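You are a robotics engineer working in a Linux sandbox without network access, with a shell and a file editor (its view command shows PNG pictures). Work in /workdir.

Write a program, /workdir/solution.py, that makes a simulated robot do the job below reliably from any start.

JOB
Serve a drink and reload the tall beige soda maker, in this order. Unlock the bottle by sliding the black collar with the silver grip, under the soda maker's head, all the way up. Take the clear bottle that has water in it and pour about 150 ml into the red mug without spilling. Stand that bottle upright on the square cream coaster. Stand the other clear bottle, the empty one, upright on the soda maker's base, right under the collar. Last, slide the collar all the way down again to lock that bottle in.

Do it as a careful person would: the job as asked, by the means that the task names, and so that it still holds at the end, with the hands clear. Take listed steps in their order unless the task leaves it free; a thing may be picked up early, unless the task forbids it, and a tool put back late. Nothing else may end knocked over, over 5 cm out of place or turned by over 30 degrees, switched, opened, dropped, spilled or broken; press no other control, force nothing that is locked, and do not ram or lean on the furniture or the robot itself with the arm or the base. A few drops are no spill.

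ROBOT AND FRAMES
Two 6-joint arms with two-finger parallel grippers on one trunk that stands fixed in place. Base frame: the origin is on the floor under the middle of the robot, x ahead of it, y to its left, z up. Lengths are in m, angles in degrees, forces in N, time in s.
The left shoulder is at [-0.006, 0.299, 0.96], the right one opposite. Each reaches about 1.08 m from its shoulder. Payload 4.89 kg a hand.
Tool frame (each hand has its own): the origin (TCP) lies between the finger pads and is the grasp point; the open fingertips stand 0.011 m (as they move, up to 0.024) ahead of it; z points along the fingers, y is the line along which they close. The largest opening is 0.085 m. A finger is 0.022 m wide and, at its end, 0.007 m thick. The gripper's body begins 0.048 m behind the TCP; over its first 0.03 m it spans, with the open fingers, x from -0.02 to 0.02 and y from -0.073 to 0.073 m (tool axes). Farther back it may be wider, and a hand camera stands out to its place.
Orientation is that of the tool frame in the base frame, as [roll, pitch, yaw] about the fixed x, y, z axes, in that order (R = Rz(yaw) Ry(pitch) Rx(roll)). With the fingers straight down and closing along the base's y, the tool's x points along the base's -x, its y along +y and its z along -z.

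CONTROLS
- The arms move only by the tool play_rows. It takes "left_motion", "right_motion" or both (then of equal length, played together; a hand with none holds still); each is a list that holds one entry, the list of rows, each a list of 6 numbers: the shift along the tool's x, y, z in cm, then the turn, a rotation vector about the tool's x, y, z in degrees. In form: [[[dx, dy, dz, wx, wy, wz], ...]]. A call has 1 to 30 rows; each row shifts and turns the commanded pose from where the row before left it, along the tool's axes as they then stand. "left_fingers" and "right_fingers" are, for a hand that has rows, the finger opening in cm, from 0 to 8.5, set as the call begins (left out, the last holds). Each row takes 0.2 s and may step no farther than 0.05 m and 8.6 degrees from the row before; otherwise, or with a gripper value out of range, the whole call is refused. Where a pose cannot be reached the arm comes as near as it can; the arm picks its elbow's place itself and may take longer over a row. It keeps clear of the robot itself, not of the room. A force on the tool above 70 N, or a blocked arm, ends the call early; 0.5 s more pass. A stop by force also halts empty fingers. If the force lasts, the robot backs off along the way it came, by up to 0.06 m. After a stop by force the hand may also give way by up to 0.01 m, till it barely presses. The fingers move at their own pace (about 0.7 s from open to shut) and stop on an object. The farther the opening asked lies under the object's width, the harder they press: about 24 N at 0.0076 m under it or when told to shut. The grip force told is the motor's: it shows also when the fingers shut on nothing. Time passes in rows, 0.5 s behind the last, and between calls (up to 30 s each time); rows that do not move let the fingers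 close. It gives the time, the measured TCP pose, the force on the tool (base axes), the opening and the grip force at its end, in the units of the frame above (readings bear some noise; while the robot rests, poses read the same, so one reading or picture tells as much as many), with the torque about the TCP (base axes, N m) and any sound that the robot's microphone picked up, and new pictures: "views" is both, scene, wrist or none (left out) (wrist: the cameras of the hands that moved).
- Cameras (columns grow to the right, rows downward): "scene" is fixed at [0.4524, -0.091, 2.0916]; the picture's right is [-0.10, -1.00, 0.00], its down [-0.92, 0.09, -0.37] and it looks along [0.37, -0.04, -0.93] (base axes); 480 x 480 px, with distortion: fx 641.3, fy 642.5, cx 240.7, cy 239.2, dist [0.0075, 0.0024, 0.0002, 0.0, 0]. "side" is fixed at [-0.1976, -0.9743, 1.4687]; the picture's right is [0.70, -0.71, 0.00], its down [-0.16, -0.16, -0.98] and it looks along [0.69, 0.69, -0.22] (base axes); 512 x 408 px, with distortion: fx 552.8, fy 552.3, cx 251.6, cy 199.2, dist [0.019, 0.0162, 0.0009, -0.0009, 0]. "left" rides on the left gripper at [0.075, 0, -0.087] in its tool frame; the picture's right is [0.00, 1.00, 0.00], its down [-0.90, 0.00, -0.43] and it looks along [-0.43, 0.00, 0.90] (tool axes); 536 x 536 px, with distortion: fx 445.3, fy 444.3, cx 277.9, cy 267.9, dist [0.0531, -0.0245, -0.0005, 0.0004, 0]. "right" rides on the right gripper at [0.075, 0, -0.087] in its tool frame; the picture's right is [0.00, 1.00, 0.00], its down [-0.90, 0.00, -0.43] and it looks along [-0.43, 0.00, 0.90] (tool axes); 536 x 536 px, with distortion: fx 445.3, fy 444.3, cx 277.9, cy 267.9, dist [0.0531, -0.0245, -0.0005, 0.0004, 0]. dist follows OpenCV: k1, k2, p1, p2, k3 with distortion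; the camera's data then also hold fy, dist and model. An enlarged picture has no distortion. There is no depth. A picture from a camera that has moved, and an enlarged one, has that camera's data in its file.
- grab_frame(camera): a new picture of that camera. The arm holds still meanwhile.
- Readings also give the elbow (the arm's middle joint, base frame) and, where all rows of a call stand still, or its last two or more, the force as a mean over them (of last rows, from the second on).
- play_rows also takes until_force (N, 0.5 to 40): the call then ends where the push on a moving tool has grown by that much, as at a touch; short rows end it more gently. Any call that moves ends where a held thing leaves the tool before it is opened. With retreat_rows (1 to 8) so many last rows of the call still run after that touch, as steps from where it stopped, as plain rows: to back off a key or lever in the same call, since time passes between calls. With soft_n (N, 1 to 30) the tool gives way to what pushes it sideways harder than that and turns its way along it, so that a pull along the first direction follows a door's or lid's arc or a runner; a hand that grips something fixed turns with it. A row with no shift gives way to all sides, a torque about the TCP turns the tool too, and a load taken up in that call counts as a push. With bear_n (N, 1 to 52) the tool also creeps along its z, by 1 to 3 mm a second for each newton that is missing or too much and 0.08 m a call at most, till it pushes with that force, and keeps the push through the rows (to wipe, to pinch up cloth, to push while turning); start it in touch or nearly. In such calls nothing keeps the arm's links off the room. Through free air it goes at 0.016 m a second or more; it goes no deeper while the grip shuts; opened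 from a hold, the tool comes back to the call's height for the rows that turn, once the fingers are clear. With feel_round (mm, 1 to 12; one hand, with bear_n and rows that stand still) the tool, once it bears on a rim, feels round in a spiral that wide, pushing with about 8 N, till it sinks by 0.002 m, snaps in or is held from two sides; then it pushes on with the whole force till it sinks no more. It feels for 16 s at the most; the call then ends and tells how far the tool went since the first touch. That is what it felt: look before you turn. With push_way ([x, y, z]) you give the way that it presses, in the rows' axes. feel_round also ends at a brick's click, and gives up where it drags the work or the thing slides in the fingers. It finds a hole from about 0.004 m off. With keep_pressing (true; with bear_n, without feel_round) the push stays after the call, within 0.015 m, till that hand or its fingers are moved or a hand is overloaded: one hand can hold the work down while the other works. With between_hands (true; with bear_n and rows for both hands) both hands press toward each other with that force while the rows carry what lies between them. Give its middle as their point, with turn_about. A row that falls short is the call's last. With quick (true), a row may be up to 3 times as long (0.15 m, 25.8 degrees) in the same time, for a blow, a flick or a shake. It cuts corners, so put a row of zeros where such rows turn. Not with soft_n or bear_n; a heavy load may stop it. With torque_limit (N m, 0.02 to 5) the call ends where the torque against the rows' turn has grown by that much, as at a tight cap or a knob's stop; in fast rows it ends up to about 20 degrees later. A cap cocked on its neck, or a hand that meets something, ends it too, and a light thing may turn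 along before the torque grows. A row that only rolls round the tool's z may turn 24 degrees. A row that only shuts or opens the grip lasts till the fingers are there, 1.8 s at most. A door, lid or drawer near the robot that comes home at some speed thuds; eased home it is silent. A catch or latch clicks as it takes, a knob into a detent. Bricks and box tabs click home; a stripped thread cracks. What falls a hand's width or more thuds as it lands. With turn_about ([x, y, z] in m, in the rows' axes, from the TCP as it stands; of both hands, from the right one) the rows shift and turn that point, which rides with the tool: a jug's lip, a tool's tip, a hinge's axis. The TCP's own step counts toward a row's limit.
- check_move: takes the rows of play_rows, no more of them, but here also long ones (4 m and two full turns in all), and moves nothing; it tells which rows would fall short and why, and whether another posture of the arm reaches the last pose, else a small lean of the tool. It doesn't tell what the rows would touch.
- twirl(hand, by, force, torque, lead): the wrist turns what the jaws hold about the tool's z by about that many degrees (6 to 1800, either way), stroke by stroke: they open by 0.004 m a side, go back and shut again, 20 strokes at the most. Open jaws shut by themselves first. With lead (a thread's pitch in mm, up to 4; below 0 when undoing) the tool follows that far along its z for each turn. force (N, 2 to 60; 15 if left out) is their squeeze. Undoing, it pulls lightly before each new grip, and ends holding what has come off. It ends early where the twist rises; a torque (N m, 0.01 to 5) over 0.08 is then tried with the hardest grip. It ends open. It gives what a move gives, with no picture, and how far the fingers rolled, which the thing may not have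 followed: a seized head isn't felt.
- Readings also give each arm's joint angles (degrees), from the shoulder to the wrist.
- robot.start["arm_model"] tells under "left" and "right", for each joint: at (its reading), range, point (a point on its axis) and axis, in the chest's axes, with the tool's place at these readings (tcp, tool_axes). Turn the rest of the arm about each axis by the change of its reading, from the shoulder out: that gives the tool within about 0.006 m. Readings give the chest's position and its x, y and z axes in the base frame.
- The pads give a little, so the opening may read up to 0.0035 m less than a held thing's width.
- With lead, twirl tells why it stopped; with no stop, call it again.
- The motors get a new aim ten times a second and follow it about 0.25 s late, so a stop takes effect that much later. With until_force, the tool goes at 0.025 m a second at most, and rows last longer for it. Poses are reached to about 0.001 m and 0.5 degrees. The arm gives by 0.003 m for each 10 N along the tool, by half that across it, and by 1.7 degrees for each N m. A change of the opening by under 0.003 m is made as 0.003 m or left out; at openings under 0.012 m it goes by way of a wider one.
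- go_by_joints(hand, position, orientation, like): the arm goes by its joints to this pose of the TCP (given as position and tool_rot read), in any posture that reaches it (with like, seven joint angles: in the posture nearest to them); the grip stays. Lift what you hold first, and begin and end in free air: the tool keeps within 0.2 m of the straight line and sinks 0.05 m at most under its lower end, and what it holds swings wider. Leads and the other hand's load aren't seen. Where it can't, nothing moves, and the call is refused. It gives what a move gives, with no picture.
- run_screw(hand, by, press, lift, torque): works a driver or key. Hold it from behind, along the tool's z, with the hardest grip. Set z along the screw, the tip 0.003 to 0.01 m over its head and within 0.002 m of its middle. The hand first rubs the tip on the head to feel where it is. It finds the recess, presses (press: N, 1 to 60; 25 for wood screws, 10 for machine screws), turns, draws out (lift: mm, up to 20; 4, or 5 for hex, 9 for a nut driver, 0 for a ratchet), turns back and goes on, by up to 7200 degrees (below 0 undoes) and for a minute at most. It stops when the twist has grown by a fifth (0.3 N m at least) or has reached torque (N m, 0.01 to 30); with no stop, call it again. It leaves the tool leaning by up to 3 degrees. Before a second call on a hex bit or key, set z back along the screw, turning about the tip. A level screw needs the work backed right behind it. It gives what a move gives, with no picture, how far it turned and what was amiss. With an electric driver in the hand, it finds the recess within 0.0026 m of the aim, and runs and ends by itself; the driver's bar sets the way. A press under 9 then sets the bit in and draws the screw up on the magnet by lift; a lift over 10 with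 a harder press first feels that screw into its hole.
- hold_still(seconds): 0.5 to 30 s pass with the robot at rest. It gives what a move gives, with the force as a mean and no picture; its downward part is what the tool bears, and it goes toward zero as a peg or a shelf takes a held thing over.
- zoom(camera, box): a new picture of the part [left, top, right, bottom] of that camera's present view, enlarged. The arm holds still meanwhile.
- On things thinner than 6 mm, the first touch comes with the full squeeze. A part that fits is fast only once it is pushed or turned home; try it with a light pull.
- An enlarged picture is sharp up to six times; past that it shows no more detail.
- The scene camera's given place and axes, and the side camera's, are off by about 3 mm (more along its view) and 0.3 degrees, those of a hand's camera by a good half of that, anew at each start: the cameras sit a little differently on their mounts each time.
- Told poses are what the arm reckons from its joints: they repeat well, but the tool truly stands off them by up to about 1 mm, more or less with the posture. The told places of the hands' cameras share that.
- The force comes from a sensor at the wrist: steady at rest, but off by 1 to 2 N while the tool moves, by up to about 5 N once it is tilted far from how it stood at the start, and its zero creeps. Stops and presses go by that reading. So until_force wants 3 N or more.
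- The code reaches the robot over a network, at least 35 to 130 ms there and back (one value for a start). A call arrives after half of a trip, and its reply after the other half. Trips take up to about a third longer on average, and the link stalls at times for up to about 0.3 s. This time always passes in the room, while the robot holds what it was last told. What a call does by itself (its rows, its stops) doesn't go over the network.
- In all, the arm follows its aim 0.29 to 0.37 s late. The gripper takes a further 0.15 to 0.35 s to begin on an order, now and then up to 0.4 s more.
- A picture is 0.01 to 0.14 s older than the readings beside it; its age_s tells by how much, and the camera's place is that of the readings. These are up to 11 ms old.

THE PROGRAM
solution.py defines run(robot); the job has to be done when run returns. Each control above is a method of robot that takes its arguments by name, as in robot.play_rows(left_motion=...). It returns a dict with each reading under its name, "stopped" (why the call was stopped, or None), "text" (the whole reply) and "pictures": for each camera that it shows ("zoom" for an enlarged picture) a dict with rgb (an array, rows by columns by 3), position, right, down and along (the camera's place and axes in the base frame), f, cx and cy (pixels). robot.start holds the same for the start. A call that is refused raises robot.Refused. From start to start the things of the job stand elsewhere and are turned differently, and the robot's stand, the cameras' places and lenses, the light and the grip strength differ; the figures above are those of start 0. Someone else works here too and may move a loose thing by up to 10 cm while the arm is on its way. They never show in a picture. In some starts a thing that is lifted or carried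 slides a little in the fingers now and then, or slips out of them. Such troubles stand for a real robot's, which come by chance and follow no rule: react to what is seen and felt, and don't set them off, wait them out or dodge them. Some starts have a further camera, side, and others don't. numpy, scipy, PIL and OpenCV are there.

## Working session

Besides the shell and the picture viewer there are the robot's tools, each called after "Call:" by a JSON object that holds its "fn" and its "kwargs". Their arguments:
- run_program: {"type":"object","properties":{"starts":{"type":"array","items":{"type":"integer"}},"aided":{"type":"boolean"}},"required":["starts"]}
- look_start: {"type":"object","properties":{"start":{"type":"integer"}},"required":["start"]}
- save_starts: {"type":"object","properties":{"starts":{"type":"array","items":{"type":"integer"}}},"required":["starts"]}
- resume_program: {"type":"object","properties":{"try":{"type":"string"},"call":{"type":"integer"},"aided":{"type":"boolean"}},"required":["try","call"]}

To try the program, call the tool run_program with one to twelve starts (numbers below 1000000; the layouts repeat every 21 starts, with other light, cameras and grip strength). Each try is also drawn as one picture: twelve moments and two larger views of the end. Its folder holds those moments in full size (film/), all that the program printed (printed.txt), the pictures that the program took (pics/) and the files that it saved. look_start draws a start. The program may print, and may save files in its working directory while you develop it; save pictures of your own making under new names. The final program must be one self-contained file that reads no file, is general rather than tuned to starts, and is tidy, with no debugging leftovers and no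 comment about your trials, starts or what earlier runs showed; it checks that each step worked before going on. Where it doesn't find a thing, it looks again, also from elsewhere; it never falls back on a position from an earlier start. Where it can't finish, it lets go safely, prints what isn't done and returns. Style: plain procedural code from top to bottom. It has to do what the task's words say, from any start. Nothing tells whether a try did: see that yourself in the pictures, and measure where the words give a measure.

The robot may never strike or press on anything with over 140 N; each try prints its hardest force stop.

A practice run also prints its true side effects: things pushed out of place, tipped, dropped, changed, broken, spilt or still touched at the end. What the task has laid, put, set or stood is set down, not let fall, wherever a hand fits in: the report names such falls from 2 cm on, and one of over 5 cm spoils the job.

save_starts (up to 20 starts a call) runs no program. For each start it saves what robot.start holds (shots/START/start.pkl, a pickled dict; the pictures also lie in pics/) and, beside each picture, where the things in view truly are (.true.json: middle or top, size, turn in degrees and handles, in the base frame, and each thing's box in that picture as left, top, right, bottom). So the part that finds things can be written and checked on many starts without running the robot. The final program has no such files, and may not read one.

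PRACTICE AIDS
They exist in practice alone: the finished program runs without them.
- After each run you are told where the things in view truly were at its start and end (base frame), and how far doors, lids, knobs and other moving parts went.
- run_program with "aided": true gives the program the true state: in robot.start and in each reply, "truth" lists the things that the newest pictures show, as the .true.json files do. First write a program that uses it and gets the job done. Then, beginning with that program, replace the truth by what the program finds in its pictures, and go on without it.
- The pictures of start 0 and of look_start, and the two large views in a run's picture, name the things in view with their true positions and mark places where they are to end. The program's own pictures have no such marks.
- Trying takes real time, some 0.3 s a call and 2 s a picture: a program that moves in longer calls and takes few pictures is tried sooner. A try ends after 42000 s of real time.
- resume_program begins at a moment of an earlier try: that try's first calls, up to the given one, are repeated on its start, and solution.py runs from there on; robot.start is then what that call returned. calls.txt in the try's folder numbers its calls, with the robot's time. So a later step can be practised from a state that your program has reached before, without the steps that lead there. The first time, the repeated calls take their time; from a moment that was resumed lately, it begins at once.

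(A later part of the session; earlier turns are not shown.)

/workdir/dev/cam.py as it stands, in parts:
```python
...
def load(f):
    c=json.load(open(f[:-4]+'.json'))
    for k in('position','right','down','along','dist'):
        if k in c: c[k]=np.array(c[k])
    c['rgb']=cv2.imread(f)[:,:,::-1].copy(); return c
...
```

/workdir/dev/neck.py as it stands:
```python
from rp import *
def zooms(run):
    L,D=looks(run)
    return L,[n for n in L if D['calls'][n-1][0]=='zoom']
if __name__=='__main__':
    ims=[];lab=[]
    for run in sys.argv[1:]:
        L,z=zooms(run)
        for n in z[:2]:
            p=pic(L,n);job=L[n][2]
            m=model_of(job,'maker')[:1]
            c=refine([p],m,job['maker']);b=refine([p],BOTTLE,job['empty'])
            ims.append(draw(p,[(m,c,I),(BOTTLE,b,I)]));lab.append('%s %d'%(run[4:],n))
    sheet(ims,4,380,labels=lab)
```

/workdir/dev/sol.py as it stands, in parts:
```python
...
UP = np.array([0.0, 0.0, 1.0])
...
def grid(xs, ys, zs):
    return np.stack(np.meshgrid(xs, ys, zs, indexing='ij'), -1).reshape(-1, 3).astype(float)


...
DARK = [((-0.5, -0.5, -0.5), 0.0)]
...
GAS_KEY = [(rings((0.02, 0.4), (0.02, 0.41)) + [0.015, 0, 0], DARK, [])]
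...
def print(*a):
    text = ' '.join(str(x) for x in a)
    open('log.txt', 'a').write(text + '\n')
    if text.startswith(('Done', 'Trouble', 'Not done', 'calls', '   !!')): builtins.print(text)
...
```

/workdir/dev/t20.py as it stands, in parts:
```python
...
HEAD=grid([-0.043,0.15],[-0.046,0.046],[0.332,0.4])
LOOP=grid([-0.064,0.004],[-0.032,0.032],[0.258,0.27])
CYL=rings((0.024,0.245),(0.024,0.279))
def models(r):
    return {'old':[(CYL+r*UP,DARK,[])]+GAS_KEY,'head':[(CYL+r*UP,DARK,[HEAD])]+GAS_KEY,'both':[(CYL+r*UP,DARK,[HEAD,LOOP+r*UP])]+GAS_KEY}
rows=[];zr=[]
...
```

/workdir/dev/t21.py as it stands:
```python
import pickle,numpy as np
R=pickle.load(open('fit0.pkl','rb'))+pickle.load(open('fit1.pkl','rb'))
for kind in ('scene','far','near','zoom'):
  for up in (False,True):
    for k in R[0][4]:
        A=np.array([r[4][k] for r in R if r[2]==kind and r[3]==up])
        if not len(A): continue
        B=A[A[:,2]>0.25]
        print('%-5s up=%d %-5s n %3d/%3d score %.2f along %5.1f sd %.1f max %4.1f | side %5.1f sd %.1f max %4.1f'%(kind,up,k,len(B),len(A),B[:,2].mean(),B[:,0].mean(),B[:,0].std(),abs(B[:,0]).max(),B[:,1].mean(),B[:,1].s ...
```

```bash
cd /workdir/dev; cat > t32.py <<'E'
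import pickle,numpy as np,sys,glob
np.set_printoptions(precision=1,suppress=True,linewidth=200)
S=pickle.load(open('holds.pkl','rb'));O={**pickle.load(open('wat0.pkl','rb')),**pickle.load(open('wat1.pkl','rb'))}
ds=np.arange(-0.009,0.0101,0.001);K=4536.5;zs=np.arange(300)*0.0005
V={}
for i,(o,(w,_)) in O.items():
    s=S[i];A=(o['dark'].astype(float)+2*o['blue0'])/3-100*ds[:,None,None]**2;A[:,:,zs<0.03]=-1
    a,b,c=np.unravel_index(A.argmax(),A.shape);V[s['run'],s['n']]=((zs[c]-s['true'][2]-0.004)*K,w,1000*ds[a],1000*s['true'][0],s['tilt'])
for d in sorted(glob.glob('/workdir/runs/01[367]_*')):
    run=d.split('/')[-1]
    try: D=pickle.load(open(d+'/dbg.pkl','rb'))
    except Exception: continue
    C=D['calls'];k=0
    for n,(c,a,r) in enumerate(C,1):
        m=a.get('left_motion',a.get('right_motion'))
        if c=='play_rows' and len(m[0])==29 and abs(m[0][10][5])>1.5:
            h='left' if 'left_motion' in a else 'right'
            j=n-1
            while C[j-1][0]=='hold_still': j-=1
            j-=2   # index (1-based) of the call before the tipping
            pre=[(q,C[q-1][0][:4],round(-C[q-1][2][h+'_contact_force'][2]/0.00981)) for q in range(j-4,j+1) if h+'_contact_force' in C[q-1][2]]
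            post=[(q,C[q-1][0][:4],round(-C[q-1][2][h+'_contact_force'][2]/0.00981)) for q in range(n,n+5) if h+'_contact_force' in C[q-1][2]]
            b=[V[run,q] for q in range(j-4,j+1) if (run,q) in V];e=[V[run,q] for q in range(n,n+5) if (run,q) in V]
            k+=1
            if k<3: print(run,[x[2] for x in pre],[x[2] for x in post],np.array(b[-1:]),np.array(e[:1]))
E
python t32.py; python - <<'E'
import pickle,glob
D=pickle.load(open('/workdir/runs/017_start13/dbg.pkl','rb'))
print(D['calls'][91][2]['text']); print(D['calls'][98][2].keys())
E
```

```text
013_start0 [51, 51] [-92, -82, -102] [[431.  420.   -3.    2.2   0. ]] []
013_start3 [296, 306, 296] [173, 173, 143] [[410.  423.    3.    0.7   1. ]] [[256.8 281.    4.    0.8   1. ]]
013_start3 [122, 133, 173] [102, 92, 92] [[253.1 277.    4.    0.7   0. ]] [[225.  247.    3.    0.7   0. ]]
013_start4 [510, 438, 428] [296, 306, 336] [[442.6 486.    5.   -0.8   1. ]] [[256.1 313.    7.   -0.6   0. ]]
013_start5 [652, 632] [540, 530, 499] [[509.6 508.    5.    6.5   1. ]] [[343.  335.    4.    6.7   1. ]]
013_start7 [387, 398, 408] [357, 336, 265] [[500.9 497.    2.    2.6   0. ]] [[357.  349.   -0.    3.4   0. ]]
013_start9 [571, 561] [530, 499, 479] [[549.5 542.    4.    6.8   0. ]] [[407.8 400.    4.    6.5   0. ]]
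013_start9 [479, 499] [428, 418, 449] [[408.3 400.    4.    6.4   0. ]] [[381.1 369.    3.    7.2   0. ]]
016_start3 [275] [183, 163] [[411.5 419.    3.    0.9   0. ]] [[295.8 310.    4.    1.5   0. ]]
016_start3 [173] [153, 194] [[294.8 314.    5.    1.8   0. ]] [[266.7 290.    5.    1.2   0. ]]
016_start8 [805] [673, 622] [[476.3 477.    1.    0.4   0. ]] [[384.7 385.   -0.    0.2   1. ]]
016_start8 [663] [693, 632] [[383.7 385.    1.    0.7   1. ]] [[352.9 358.   -0.   -0.9   1. ]]
017_start10 [510] [469, 479] [[483.1 495.   -0.   -4.1   0. ]] [[372.4 387.   -1.   -3.3   1. ]]
017_start10 [479] [449, 418, 367] [[372.9 392.   -0.   -3.4   0. ]] [[340.7 356.   -2.   -3.9   0. ]]
017_start11 [561] [469, 449] [[471.8 462.    1.    3.5   0. ]] [[360.2 349.   -1.    4.1   0. ]]
017_start11 [469] [408, 418, 438, 428] [[364.  346.   -1.    4.8   0. ]] [[309.3 314.    4.    4.    0. ]]
017_start12 [122] [20, 10, 31] [[570.7 551.   -2.    1.6   0. ]] [[441.8 432.   -2.    1.8   0. ]]
017_start12 [31] [20, -10, 20, 20] [[441.4 432.   -2.    1.8   0. ]] [[415.1 406.   -2.    1.8   0. ]]
017_start13 [581] [530, 469] [[553.9 557.    3.   -0.2   0. ]] [[425.1 433.   -0.   -1.2   1. ]]
017_start13 [449] [489, 398, 438] [[422.8 434.    1.   -1.1   0. ]] [[393.3 404.   -0.   -2.3   1. ]]
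017_start14 [204] [102, 102] [[473.7 471.    2.    1.8   0. ]] [[350.7 348.    1.    2.    0. ]]
017_start14 [102] [102, 122, 92, 82] [[355.7 354.    1.    1.8   0. ]] [[333.  332.    1.    1.8   0. ]]
017_start15 [836] [724, 714] [[541.2 550.    2.   -1.5   0. ]] [[412.8 421.    1.   -1.6   0. ]]
017_start15 [754] [642, 652, 724, 714] [[410.6 421.    1.   -1.6   0. ]] [[386.5 396.    1.   -1.6   1. ]]
017_start16 [449] [316, 285] [[513.9 506.   -3.    0.2   0. ]] [[387.9 381.   -2.    0.6   0. ]]
017_start16 [296] [326, 255, 296, 296] [[387.4 380.   -2.    0.5   0. ]] [[367.5 357.   -3.    0.6   0. ]]
017_start17 [642] [540, 540] [[409.2 409.    3.    3.5   1. ]] [[292.1 297.    2.    3.3   0. ]]
017_start17 [530] [449, 449] [[289.9 296.    3.    3.3   0. ]] [[262.8 272.    3.    3.5   1. ]]
017_start18 [1019] [938, 928, 928, 938] [[536.2 519.   -5.   -1.2   0. ]] [[398.8 388.   -4.   -0.6   0. ]]
017_start18 [826] [887, 887, 968, 958] [[398.8 392.   -1.    0.9   0. ]] [[376.6 374.   -0.    0.8   0. ]]
017_start19 [693] [479, 530] [[411.5 408.   -1.    0.8   0. ]] [[271.7 280.   -1.    0.3   0. ]]
017_start19 [489] [438, 459, 357, 347] [[273.1 282.   -1.   -0.3   0. ]] [[250.4 260.   -1.    0.1   0. ]]
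017_start20 [979] [856, 887] [[474.5 481.    2.    0.5   0. ]] [[361.6 374.    1.    0.    0. ]]
017_start20 [795] [826, 805, 805] [[359.3 363.    2.    0.9   0. ]] [[320.3 349.    2.   -1.6   3. ]]
017_start21 [714] [632, 561] [[422.3 437.   10.    4.5   0. ]] [[314.  336.   10.    4.7   0. ]]
017_start21 [571] [652, 591] [[314.  336.   10.    4.7   0. ]] [[295.1 318.   10.    4.5   1. ]]
t: 162.7
left_position: [0.4702, 0.185, 1.38]
left_tool_rot: [180.0, -68.1, -42.3]
left_contact_force: [1.6, 2.6, 6.2]
left_mean force: [1.34, 2.49, 6.2]
left_moment: [0.37, 0.72, -0.44]
left_grip_width: 0.0853
left_grip_force: 0.1
left_joint angles: [-12.3, -10.0, 0.0, 73.7, -61.1, -40.8, -27.7]
left_elbow: [-0.011, 0.397, 1.3779]
right_position: [0.7489, -0.1555, 1.0079]
right_tool_rot: [-90.2, -6.3, -90.0]
right_contact_force: [-2.2, -1.5, -4.9]
right_mean force: [-2.24, -1.25, -5.0]
right_moment: [-0.17, 0.04, 0.24]
right_grip_width: 0.0781
right_grip_force: 20.7
right_joint angles: [15.7, 26.1, 0.0, 100.4, 36.3, -105.7, 83.7]
right_elbow: [0.2381, -0.3629, 1.3421]
chest position: [-0.0001, -0.0, 0.9599]
chest axes: [[1.0, 0.0, -0.0001], [0.0, 1.0, 0.0], [0.0001, 0.0, 1.0]]
dict_keys(['stopped', 'text', 'taken', 'truth'])
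```

```bash
cd /workdir/dev; cat > t33.py <<'E'
import pickle,numpy as np,sys,glob
np.set_printoptions(precision=1,suppress=True,linewidth=200)
N=[];DR=[]
for d in sorted(glob.glob('/workdir/runs/01[367]_*')):
    run=d.split('/')[-1]
    try: D=pickle.load(open(d+'/dbg.pkl','rb'))
    except Exception: continue
    C=D['calls'];G=[]
    for n,(c,a,r) in enumerate(C,1):
        m=a.get('left_motion',a.get('right_motion'))
        if c=='play_rows' and len(m[0])==29 and abs(m[0][10][5])>1.5:
            h='right' if 'left_motion' in a else 'left'
            j=n-1;v=[]
            while C[j-1][0]=='hold_still': v.append((C[j-1][2]['t'],C[j-1][2][h+'_mean force'][2]/0.00981));j-=1
            v=np.array(v[::-1]);G.append((v[:,0].mean(),v[:,1].mean(),tuple(r[h+'_position'])))
            if len(v)>3: N.append(np.diff(v[:,1]).std()/2**.5)
    o=[(round(b[0]-a[0]),round(b[1]-a[1],1)) for a,b in zip(G,G[1:]) if np.allclose(a[2],b[2],atol=0.001)]
    print(run,o);DR+=[x[1] for x in o]
print(np.mean(N),np.std(DR))
E
python t33.py
```

```text
013_start0 []
013_start10 []
013_start3 [(26, np.float64(1.5))]
013_start4 []
013_start5 []
013_start7 []
013_start8 []
013_start9 [(23, np.float64(3.1))]
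016_start3 [(27, np.float64(11.3)), (22, np.float64(-0.5))]
016_start8 [(25, np.float64(90.1)), (23, np.float64(-23.1))]
017_start10 [(34, np.float64(4.5))]
017_start11 [(25, np.float64(-0.5))]
017_start12 [(29, np.float64(-46.7))]
017_start13 [(26, np.float64(12.8))]
017_start14 [(25, np.float64(0.8))]
017_start15 [(23, np.float64(-12.2))]
017_start16 [(24, np.float64(8.0))]
017_start17 [(32, np.float64(19.4)), (26, np.float64(-15.3)), (20, np.float64(60.1)), (20, np.float64(-25.5)), (23, np.float64(12.9))]
017_start18 [(109, np.float64(30.1))]
017_start19 [(24, np.float64(15.1))]
017_start20 [(25, np.float64(-28.5))]
017_start21 [(32, np.float64(-20.7)), (32, np.float64(-2.0)), (32, np.float64(36.5)), (32, np.float64(11.1)), (32, np.float64(4.5)), (32, np.float64(19.9)), (32, np.float64(-41.2)), (32, np.float64(26.5)), (32, np.float64(17.8)), (32, np.float64(-7.2)), (26, np.float64(7.4)), (20, np.float64(18.3)), (20, np.float64(-39.8))]
1.681989546454665 26.982126116334594
```

```bash
cd /workdir/dev; python - <<'E'
s=open('t20.py').read()
s=s.replace("""    return {'old':[(CYL+r*UP,DARK,[])]+GAS_KEY,'head':[(CYL+r*UP,DARK,[HEAD])]+GAS_KEY,'both':[(CYL+r*UP,DARK,[HEAD,LOOP+r*UP])]+GAS_KEY}""","""    return {'old':[(CYL+r*UP,DARK,[])]+GAS_KEY,'front':[(CYL+r*UP,DARK,[HEAD]),(GAS_KEY[0][0],DARK,[grid([-0.043],[-0.15,0.15],[0.332,0.4])])]}""")
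open('t20b.py','w').write(s)
E
(python t20b.py 0 & python t20b.py 1; wait); python t21.py; python - <<'E'
import json,glob
for s in range(21):
    J=set()
    for f in glob.glob('/workdir/shots/%d/pics/*.true.json'%s):
        T=json.load(open(f)); T=T['things'] if isinstance(T,dict) else T
        for t in T:
            if t['name']=='milk jug': J.add(tuple(t['centre'][:2]))
    print(s,J,end='; ')
E
```

```text
scene up=0 old   n  14/ 14 score 0.49 along   0.6 sd 4.0 max 10.1 | side   0.7 sd 2.6 max  5.4
scene up=0 front n  14/ 14 score 0.72 along   0.6 sd 4.0 max  9.8 | side   0.7 sd 2.6 max  5.4
scene up=1 old   n  14/ 14 score 0.31 along   0.7 sd 4.2 max 10.4 | side   0.7 sd 2.5 max  5.4
scene up=1 front n  14/ 14 score 0.63 along   0.4 sd 4.2 max 10.7 | side   0.7 sd 2.5 max  5.7
far   up=0 old   n  39/ 42 score 0.69 along  -0.6 sd 5.3 max 11.9 | side   0.0 sd 2.3 max  5.2
far   up=0 front n  39/ 42 score 0.69 along  -0.6 sd 5.3 max 11.9 | side   0.0 sd 2.3 max  5.2
far   up=1 old   n 108/136 score 0.49 along  -0.3 sd 7.0 max 15.1 | side   0.4 sd 2.5 max  5.8
far   up=1 front n 117/136 score 0.61 along   1.1 sd 7.0 max 15.1 | side   0.4 sd 2.4 max  5.8
near  up=0 old   n  23/ 24 score 0.40 along  -5.6 sd 4.0 max 11.7 | side  -0.7 sd 1.3 max  2.8
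near  up=0 front n  24/ 24 score 0.77 along  -5.6 sd 4.2 max 12.4 | side  -0.7 sd 1.4 max  2.9
near  up=1 old   n  19/ 28 score 0.33 along  -3.8 sd 4.7 max 11.5 | side  -0.4 sd 1.4 max  2.5
near  up=1 front n  24/ 28 score 0.69 along  -2.6 sd 5.7 max 12.6 | side  -0.7 sd 1.3 max  2.6
zoom  up=1 old   n  20/ 22 score 0.39 along  -2.3 sd 4.9 max 10.0 | side  -0.6 sd 2.5 max  6.1
zoom  up=1 front n  21/ 22 score 0.63 along   0.2 sd 6.1 max 12.5 | side  -0.6 sd 2.5 max  6.1
0 set(); 1 set(); 2 set(); 3 set(); 4 set(); 5 set(); 6 set(); 7 set(); 8 set(); 9 set(); 10 set(); 11 set(); 12 set(); 13 set(); 14 set(); 15 set(); 16 set(); 17 set(); 18 set(); 19 set(); 20 set(); 
```

```bash
cd /workdir/dev; ls ../shots/4 ../shots/4/pics; python - <<'E'
import json,glob
for s in range(21):
    J=set()
    for f in glob.glob('/workdir/shots/%d/**/*.true.json'%s,recursive=True):
        T=json.load(open(f))
        if isinstance(T,dict): T=[v for v in T.values() if isinstance(v,list)][0]
        for t in T:
            if 'jug' in t['name']: J.add(tuple(t['centre'][:2]))
    print(s,J,end='; ')
E
```

```text
../shots/4:
pics
start.pkl

../shots/4/pics:
000_left.json
000_left.png
000_left.true.json
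000_right.json
000_right.png
000_right.true.json
000_scene.json
000_scene.png
000_scene.true.json
000_side.json
000_side.png
000_side.true.json
0 set(); 1 set(); 2 set(); 3 set(); 4 set(); 5 set(); 6 set(); 7 set(); 8 set(); 9 set(); 10 set(); 11 set(); 12 set(); 13 set(); 14 set(); 15 set(); 16 set(); 17 set(); 18 set(); 19 set(); 20 set(); 
```

```bash
cd /workdir/dev; head -c 600 ../shots/4/pics/000_scene.true.json; echo; for s in $(seq 0 20); do echo -n "$s: "; grep -ho '"name": "milk jug", "centre": \[[^]]*\]' ../shots/$s/pics/*.true.json | sort -u | cut -d: -f3 | tr '\n' ' '; done; echo; python - <<'E'
import pickle,glob
for d in sorted(glob.glob('/workdir/runs/01[367]_*')):
    try: D=pickle.load(open(d+'/dbg.pkl','rb'))
    except Exception: continue
    print(d[-11:],D['truth'].get('milk jug',{}).get('centre'),[l[3:60] for l in open(d+'/log.txt') if 'jug' in l])
E
```

```text
{"time_s": 0.0, "things": [{"name": "bottle collar", "centre": [0.968, 0.091, 1.159], "handles": [[0.927, 0.091, 1.164]], "moves": "slides", "axis": [0.0, 0.0, -1.0], "now": 0.046, "shut_open": [0.0, 0.046], "box": [216, 136, 250, 166]}, {"name": "soda bottle", "centre": [0.985, 0.091, 1.031], "size": [0.08, 0.076, 0.223], "yaw": 0.0, "tilt": 0, "foot_top_z": [0.92, 1.143], "box": [223, 154, 256, 211]}, {"name": "mug", "centre": [0.765, -0.267, 0.942], "size": [0.116, 0.076, 0.085], "yaw": -16.0, "tilt": 0, "foot_top_z": [0.9, 0.985], "box": [297, 314, 339, 358]}, {"name": "transfer coaster", 
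0: 1: 2: 3: 4: 5: 6: 7: 8: 9: 10: 11: 12: 13: 14: 15: 16: 17: 18: 19: 20: 
/013_start0 [0.749, -0.632, 0.963] ['NOT FOUND jug     #5 score 0.17 [-0.08 0.09 0.17] [ 0.765']
013_start10 [0.749, -0.534, 0.963] ['jug     #5 score 0.60 [0.00 0.32 0.28] d 0.75 [ 0.766 -0.']
/013_start3 [0.799, -0.538, 0.963] ['jug     #5 score 1.03 [0.02 0.39 0.62] d 0.77 [ 0.816 -0.']
/013_start4 [0.749, -0.517, 0.963] ['jug     #5 score 0.95 [0.00 0.32 0.64] d 0.74 [ 0.769 -0.']
/013_start5 [0.705, -0.538, 0.963] ['jug     #5 score 0.73 [0.00 0.11 0.62] d 1.35 [ 0.726 -0.']
/013_start7 [0.749, -0.596, 0.963] ['jug     #5 score 0.64 [0.00 0.02 0.61] d 1.35 [ 0.773 -0.']
/013_start8 None ['jug     #5 score 0.71 [0.00 0.04 0.66] d 1.33 [ 0.72  -0.']
/013_start9 [0.749, -0.637, 0.963] ['NOT FOUND jug     #5 score 0.18 [0.10 0.10 -0.01] [ 0.84 ']
/016_start3 [0.799, -0.538, 0.963] ['jug     #5 score 1.03 [0.02 0.39 0.62] n 2 [ 0.817 -0.525']
/016_start8 [0.707, -0.588, 0.963] ['jug     #5 score 0.72 [0.00 0.05 0.66] n 1 [ 0.721 -0.574']
017_start10 [0.749, -0.534, 0.963] ['jug     #5 score 0.59 [0.00 0.31 0.28] n 2 [ 0.766 -0.521']
017_start11 [0.749, -0.458, 0.963] ['jug     #5 score 0.88 [0.04 0.36 0.47] n 2 [ 0.771 -0.452']
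017_start12 [0.752, -0.588, 0.963] ['jug     #5 score 0.72 [0.00 0.12 0.59] n 1 [ 0.768 -0.579']
017_start13 [0.749, -0.503, 0.963] ['jug     #5 score 0.81 [0.00 0.41 0.39] n 2 [ 0.769 -0.494']
017_start14 [0.749, -0.449, 0.963] ['jug     #5 score 1.05 [0.03 0.46 0.56] n 2 [ 0.77  -0.442']
017_start15 [0.749, -0.457, 0.963] ['jug     #5 score 1.13 [0.06 0.51 0.57] n 2 [ 0.77  -0.449']
017_start16 [0.706, -0.588, 0.963] ['NOT FOUND jug     #5 score 0.35 [0.00 0.06 0.28] [ 0.72  ']
017_start17 [0.693, -0.538, 0.963] ['NOT FOUND jug     #5 score 0.22 [0.00 0.23 0.00] [ 0.715 ']
017_start18 [0.682, -0.538, 0.963] ['jug     #5 score 0.69 [0.00 0.04 0.65] n 1 [ 0.707 -0.528']
017_start19 [0.749, -0.601, 0.963] ['jug     #5 score 0.40 [0.00 0.09 0.30] n 1 [ 0.769 -0.588']
017_start20 [0.694, -0.588, 0.963] ['jug     #5 score 0.67 [0.00 0.08 0.59] n 1 [ 0.717 -0.578']
017_start21 [0.749, -0.632, 0.963] ['jug     #5 score 0.59 [0.00 0.01 0.59] n 1 [ 0.766 -0.618']
```

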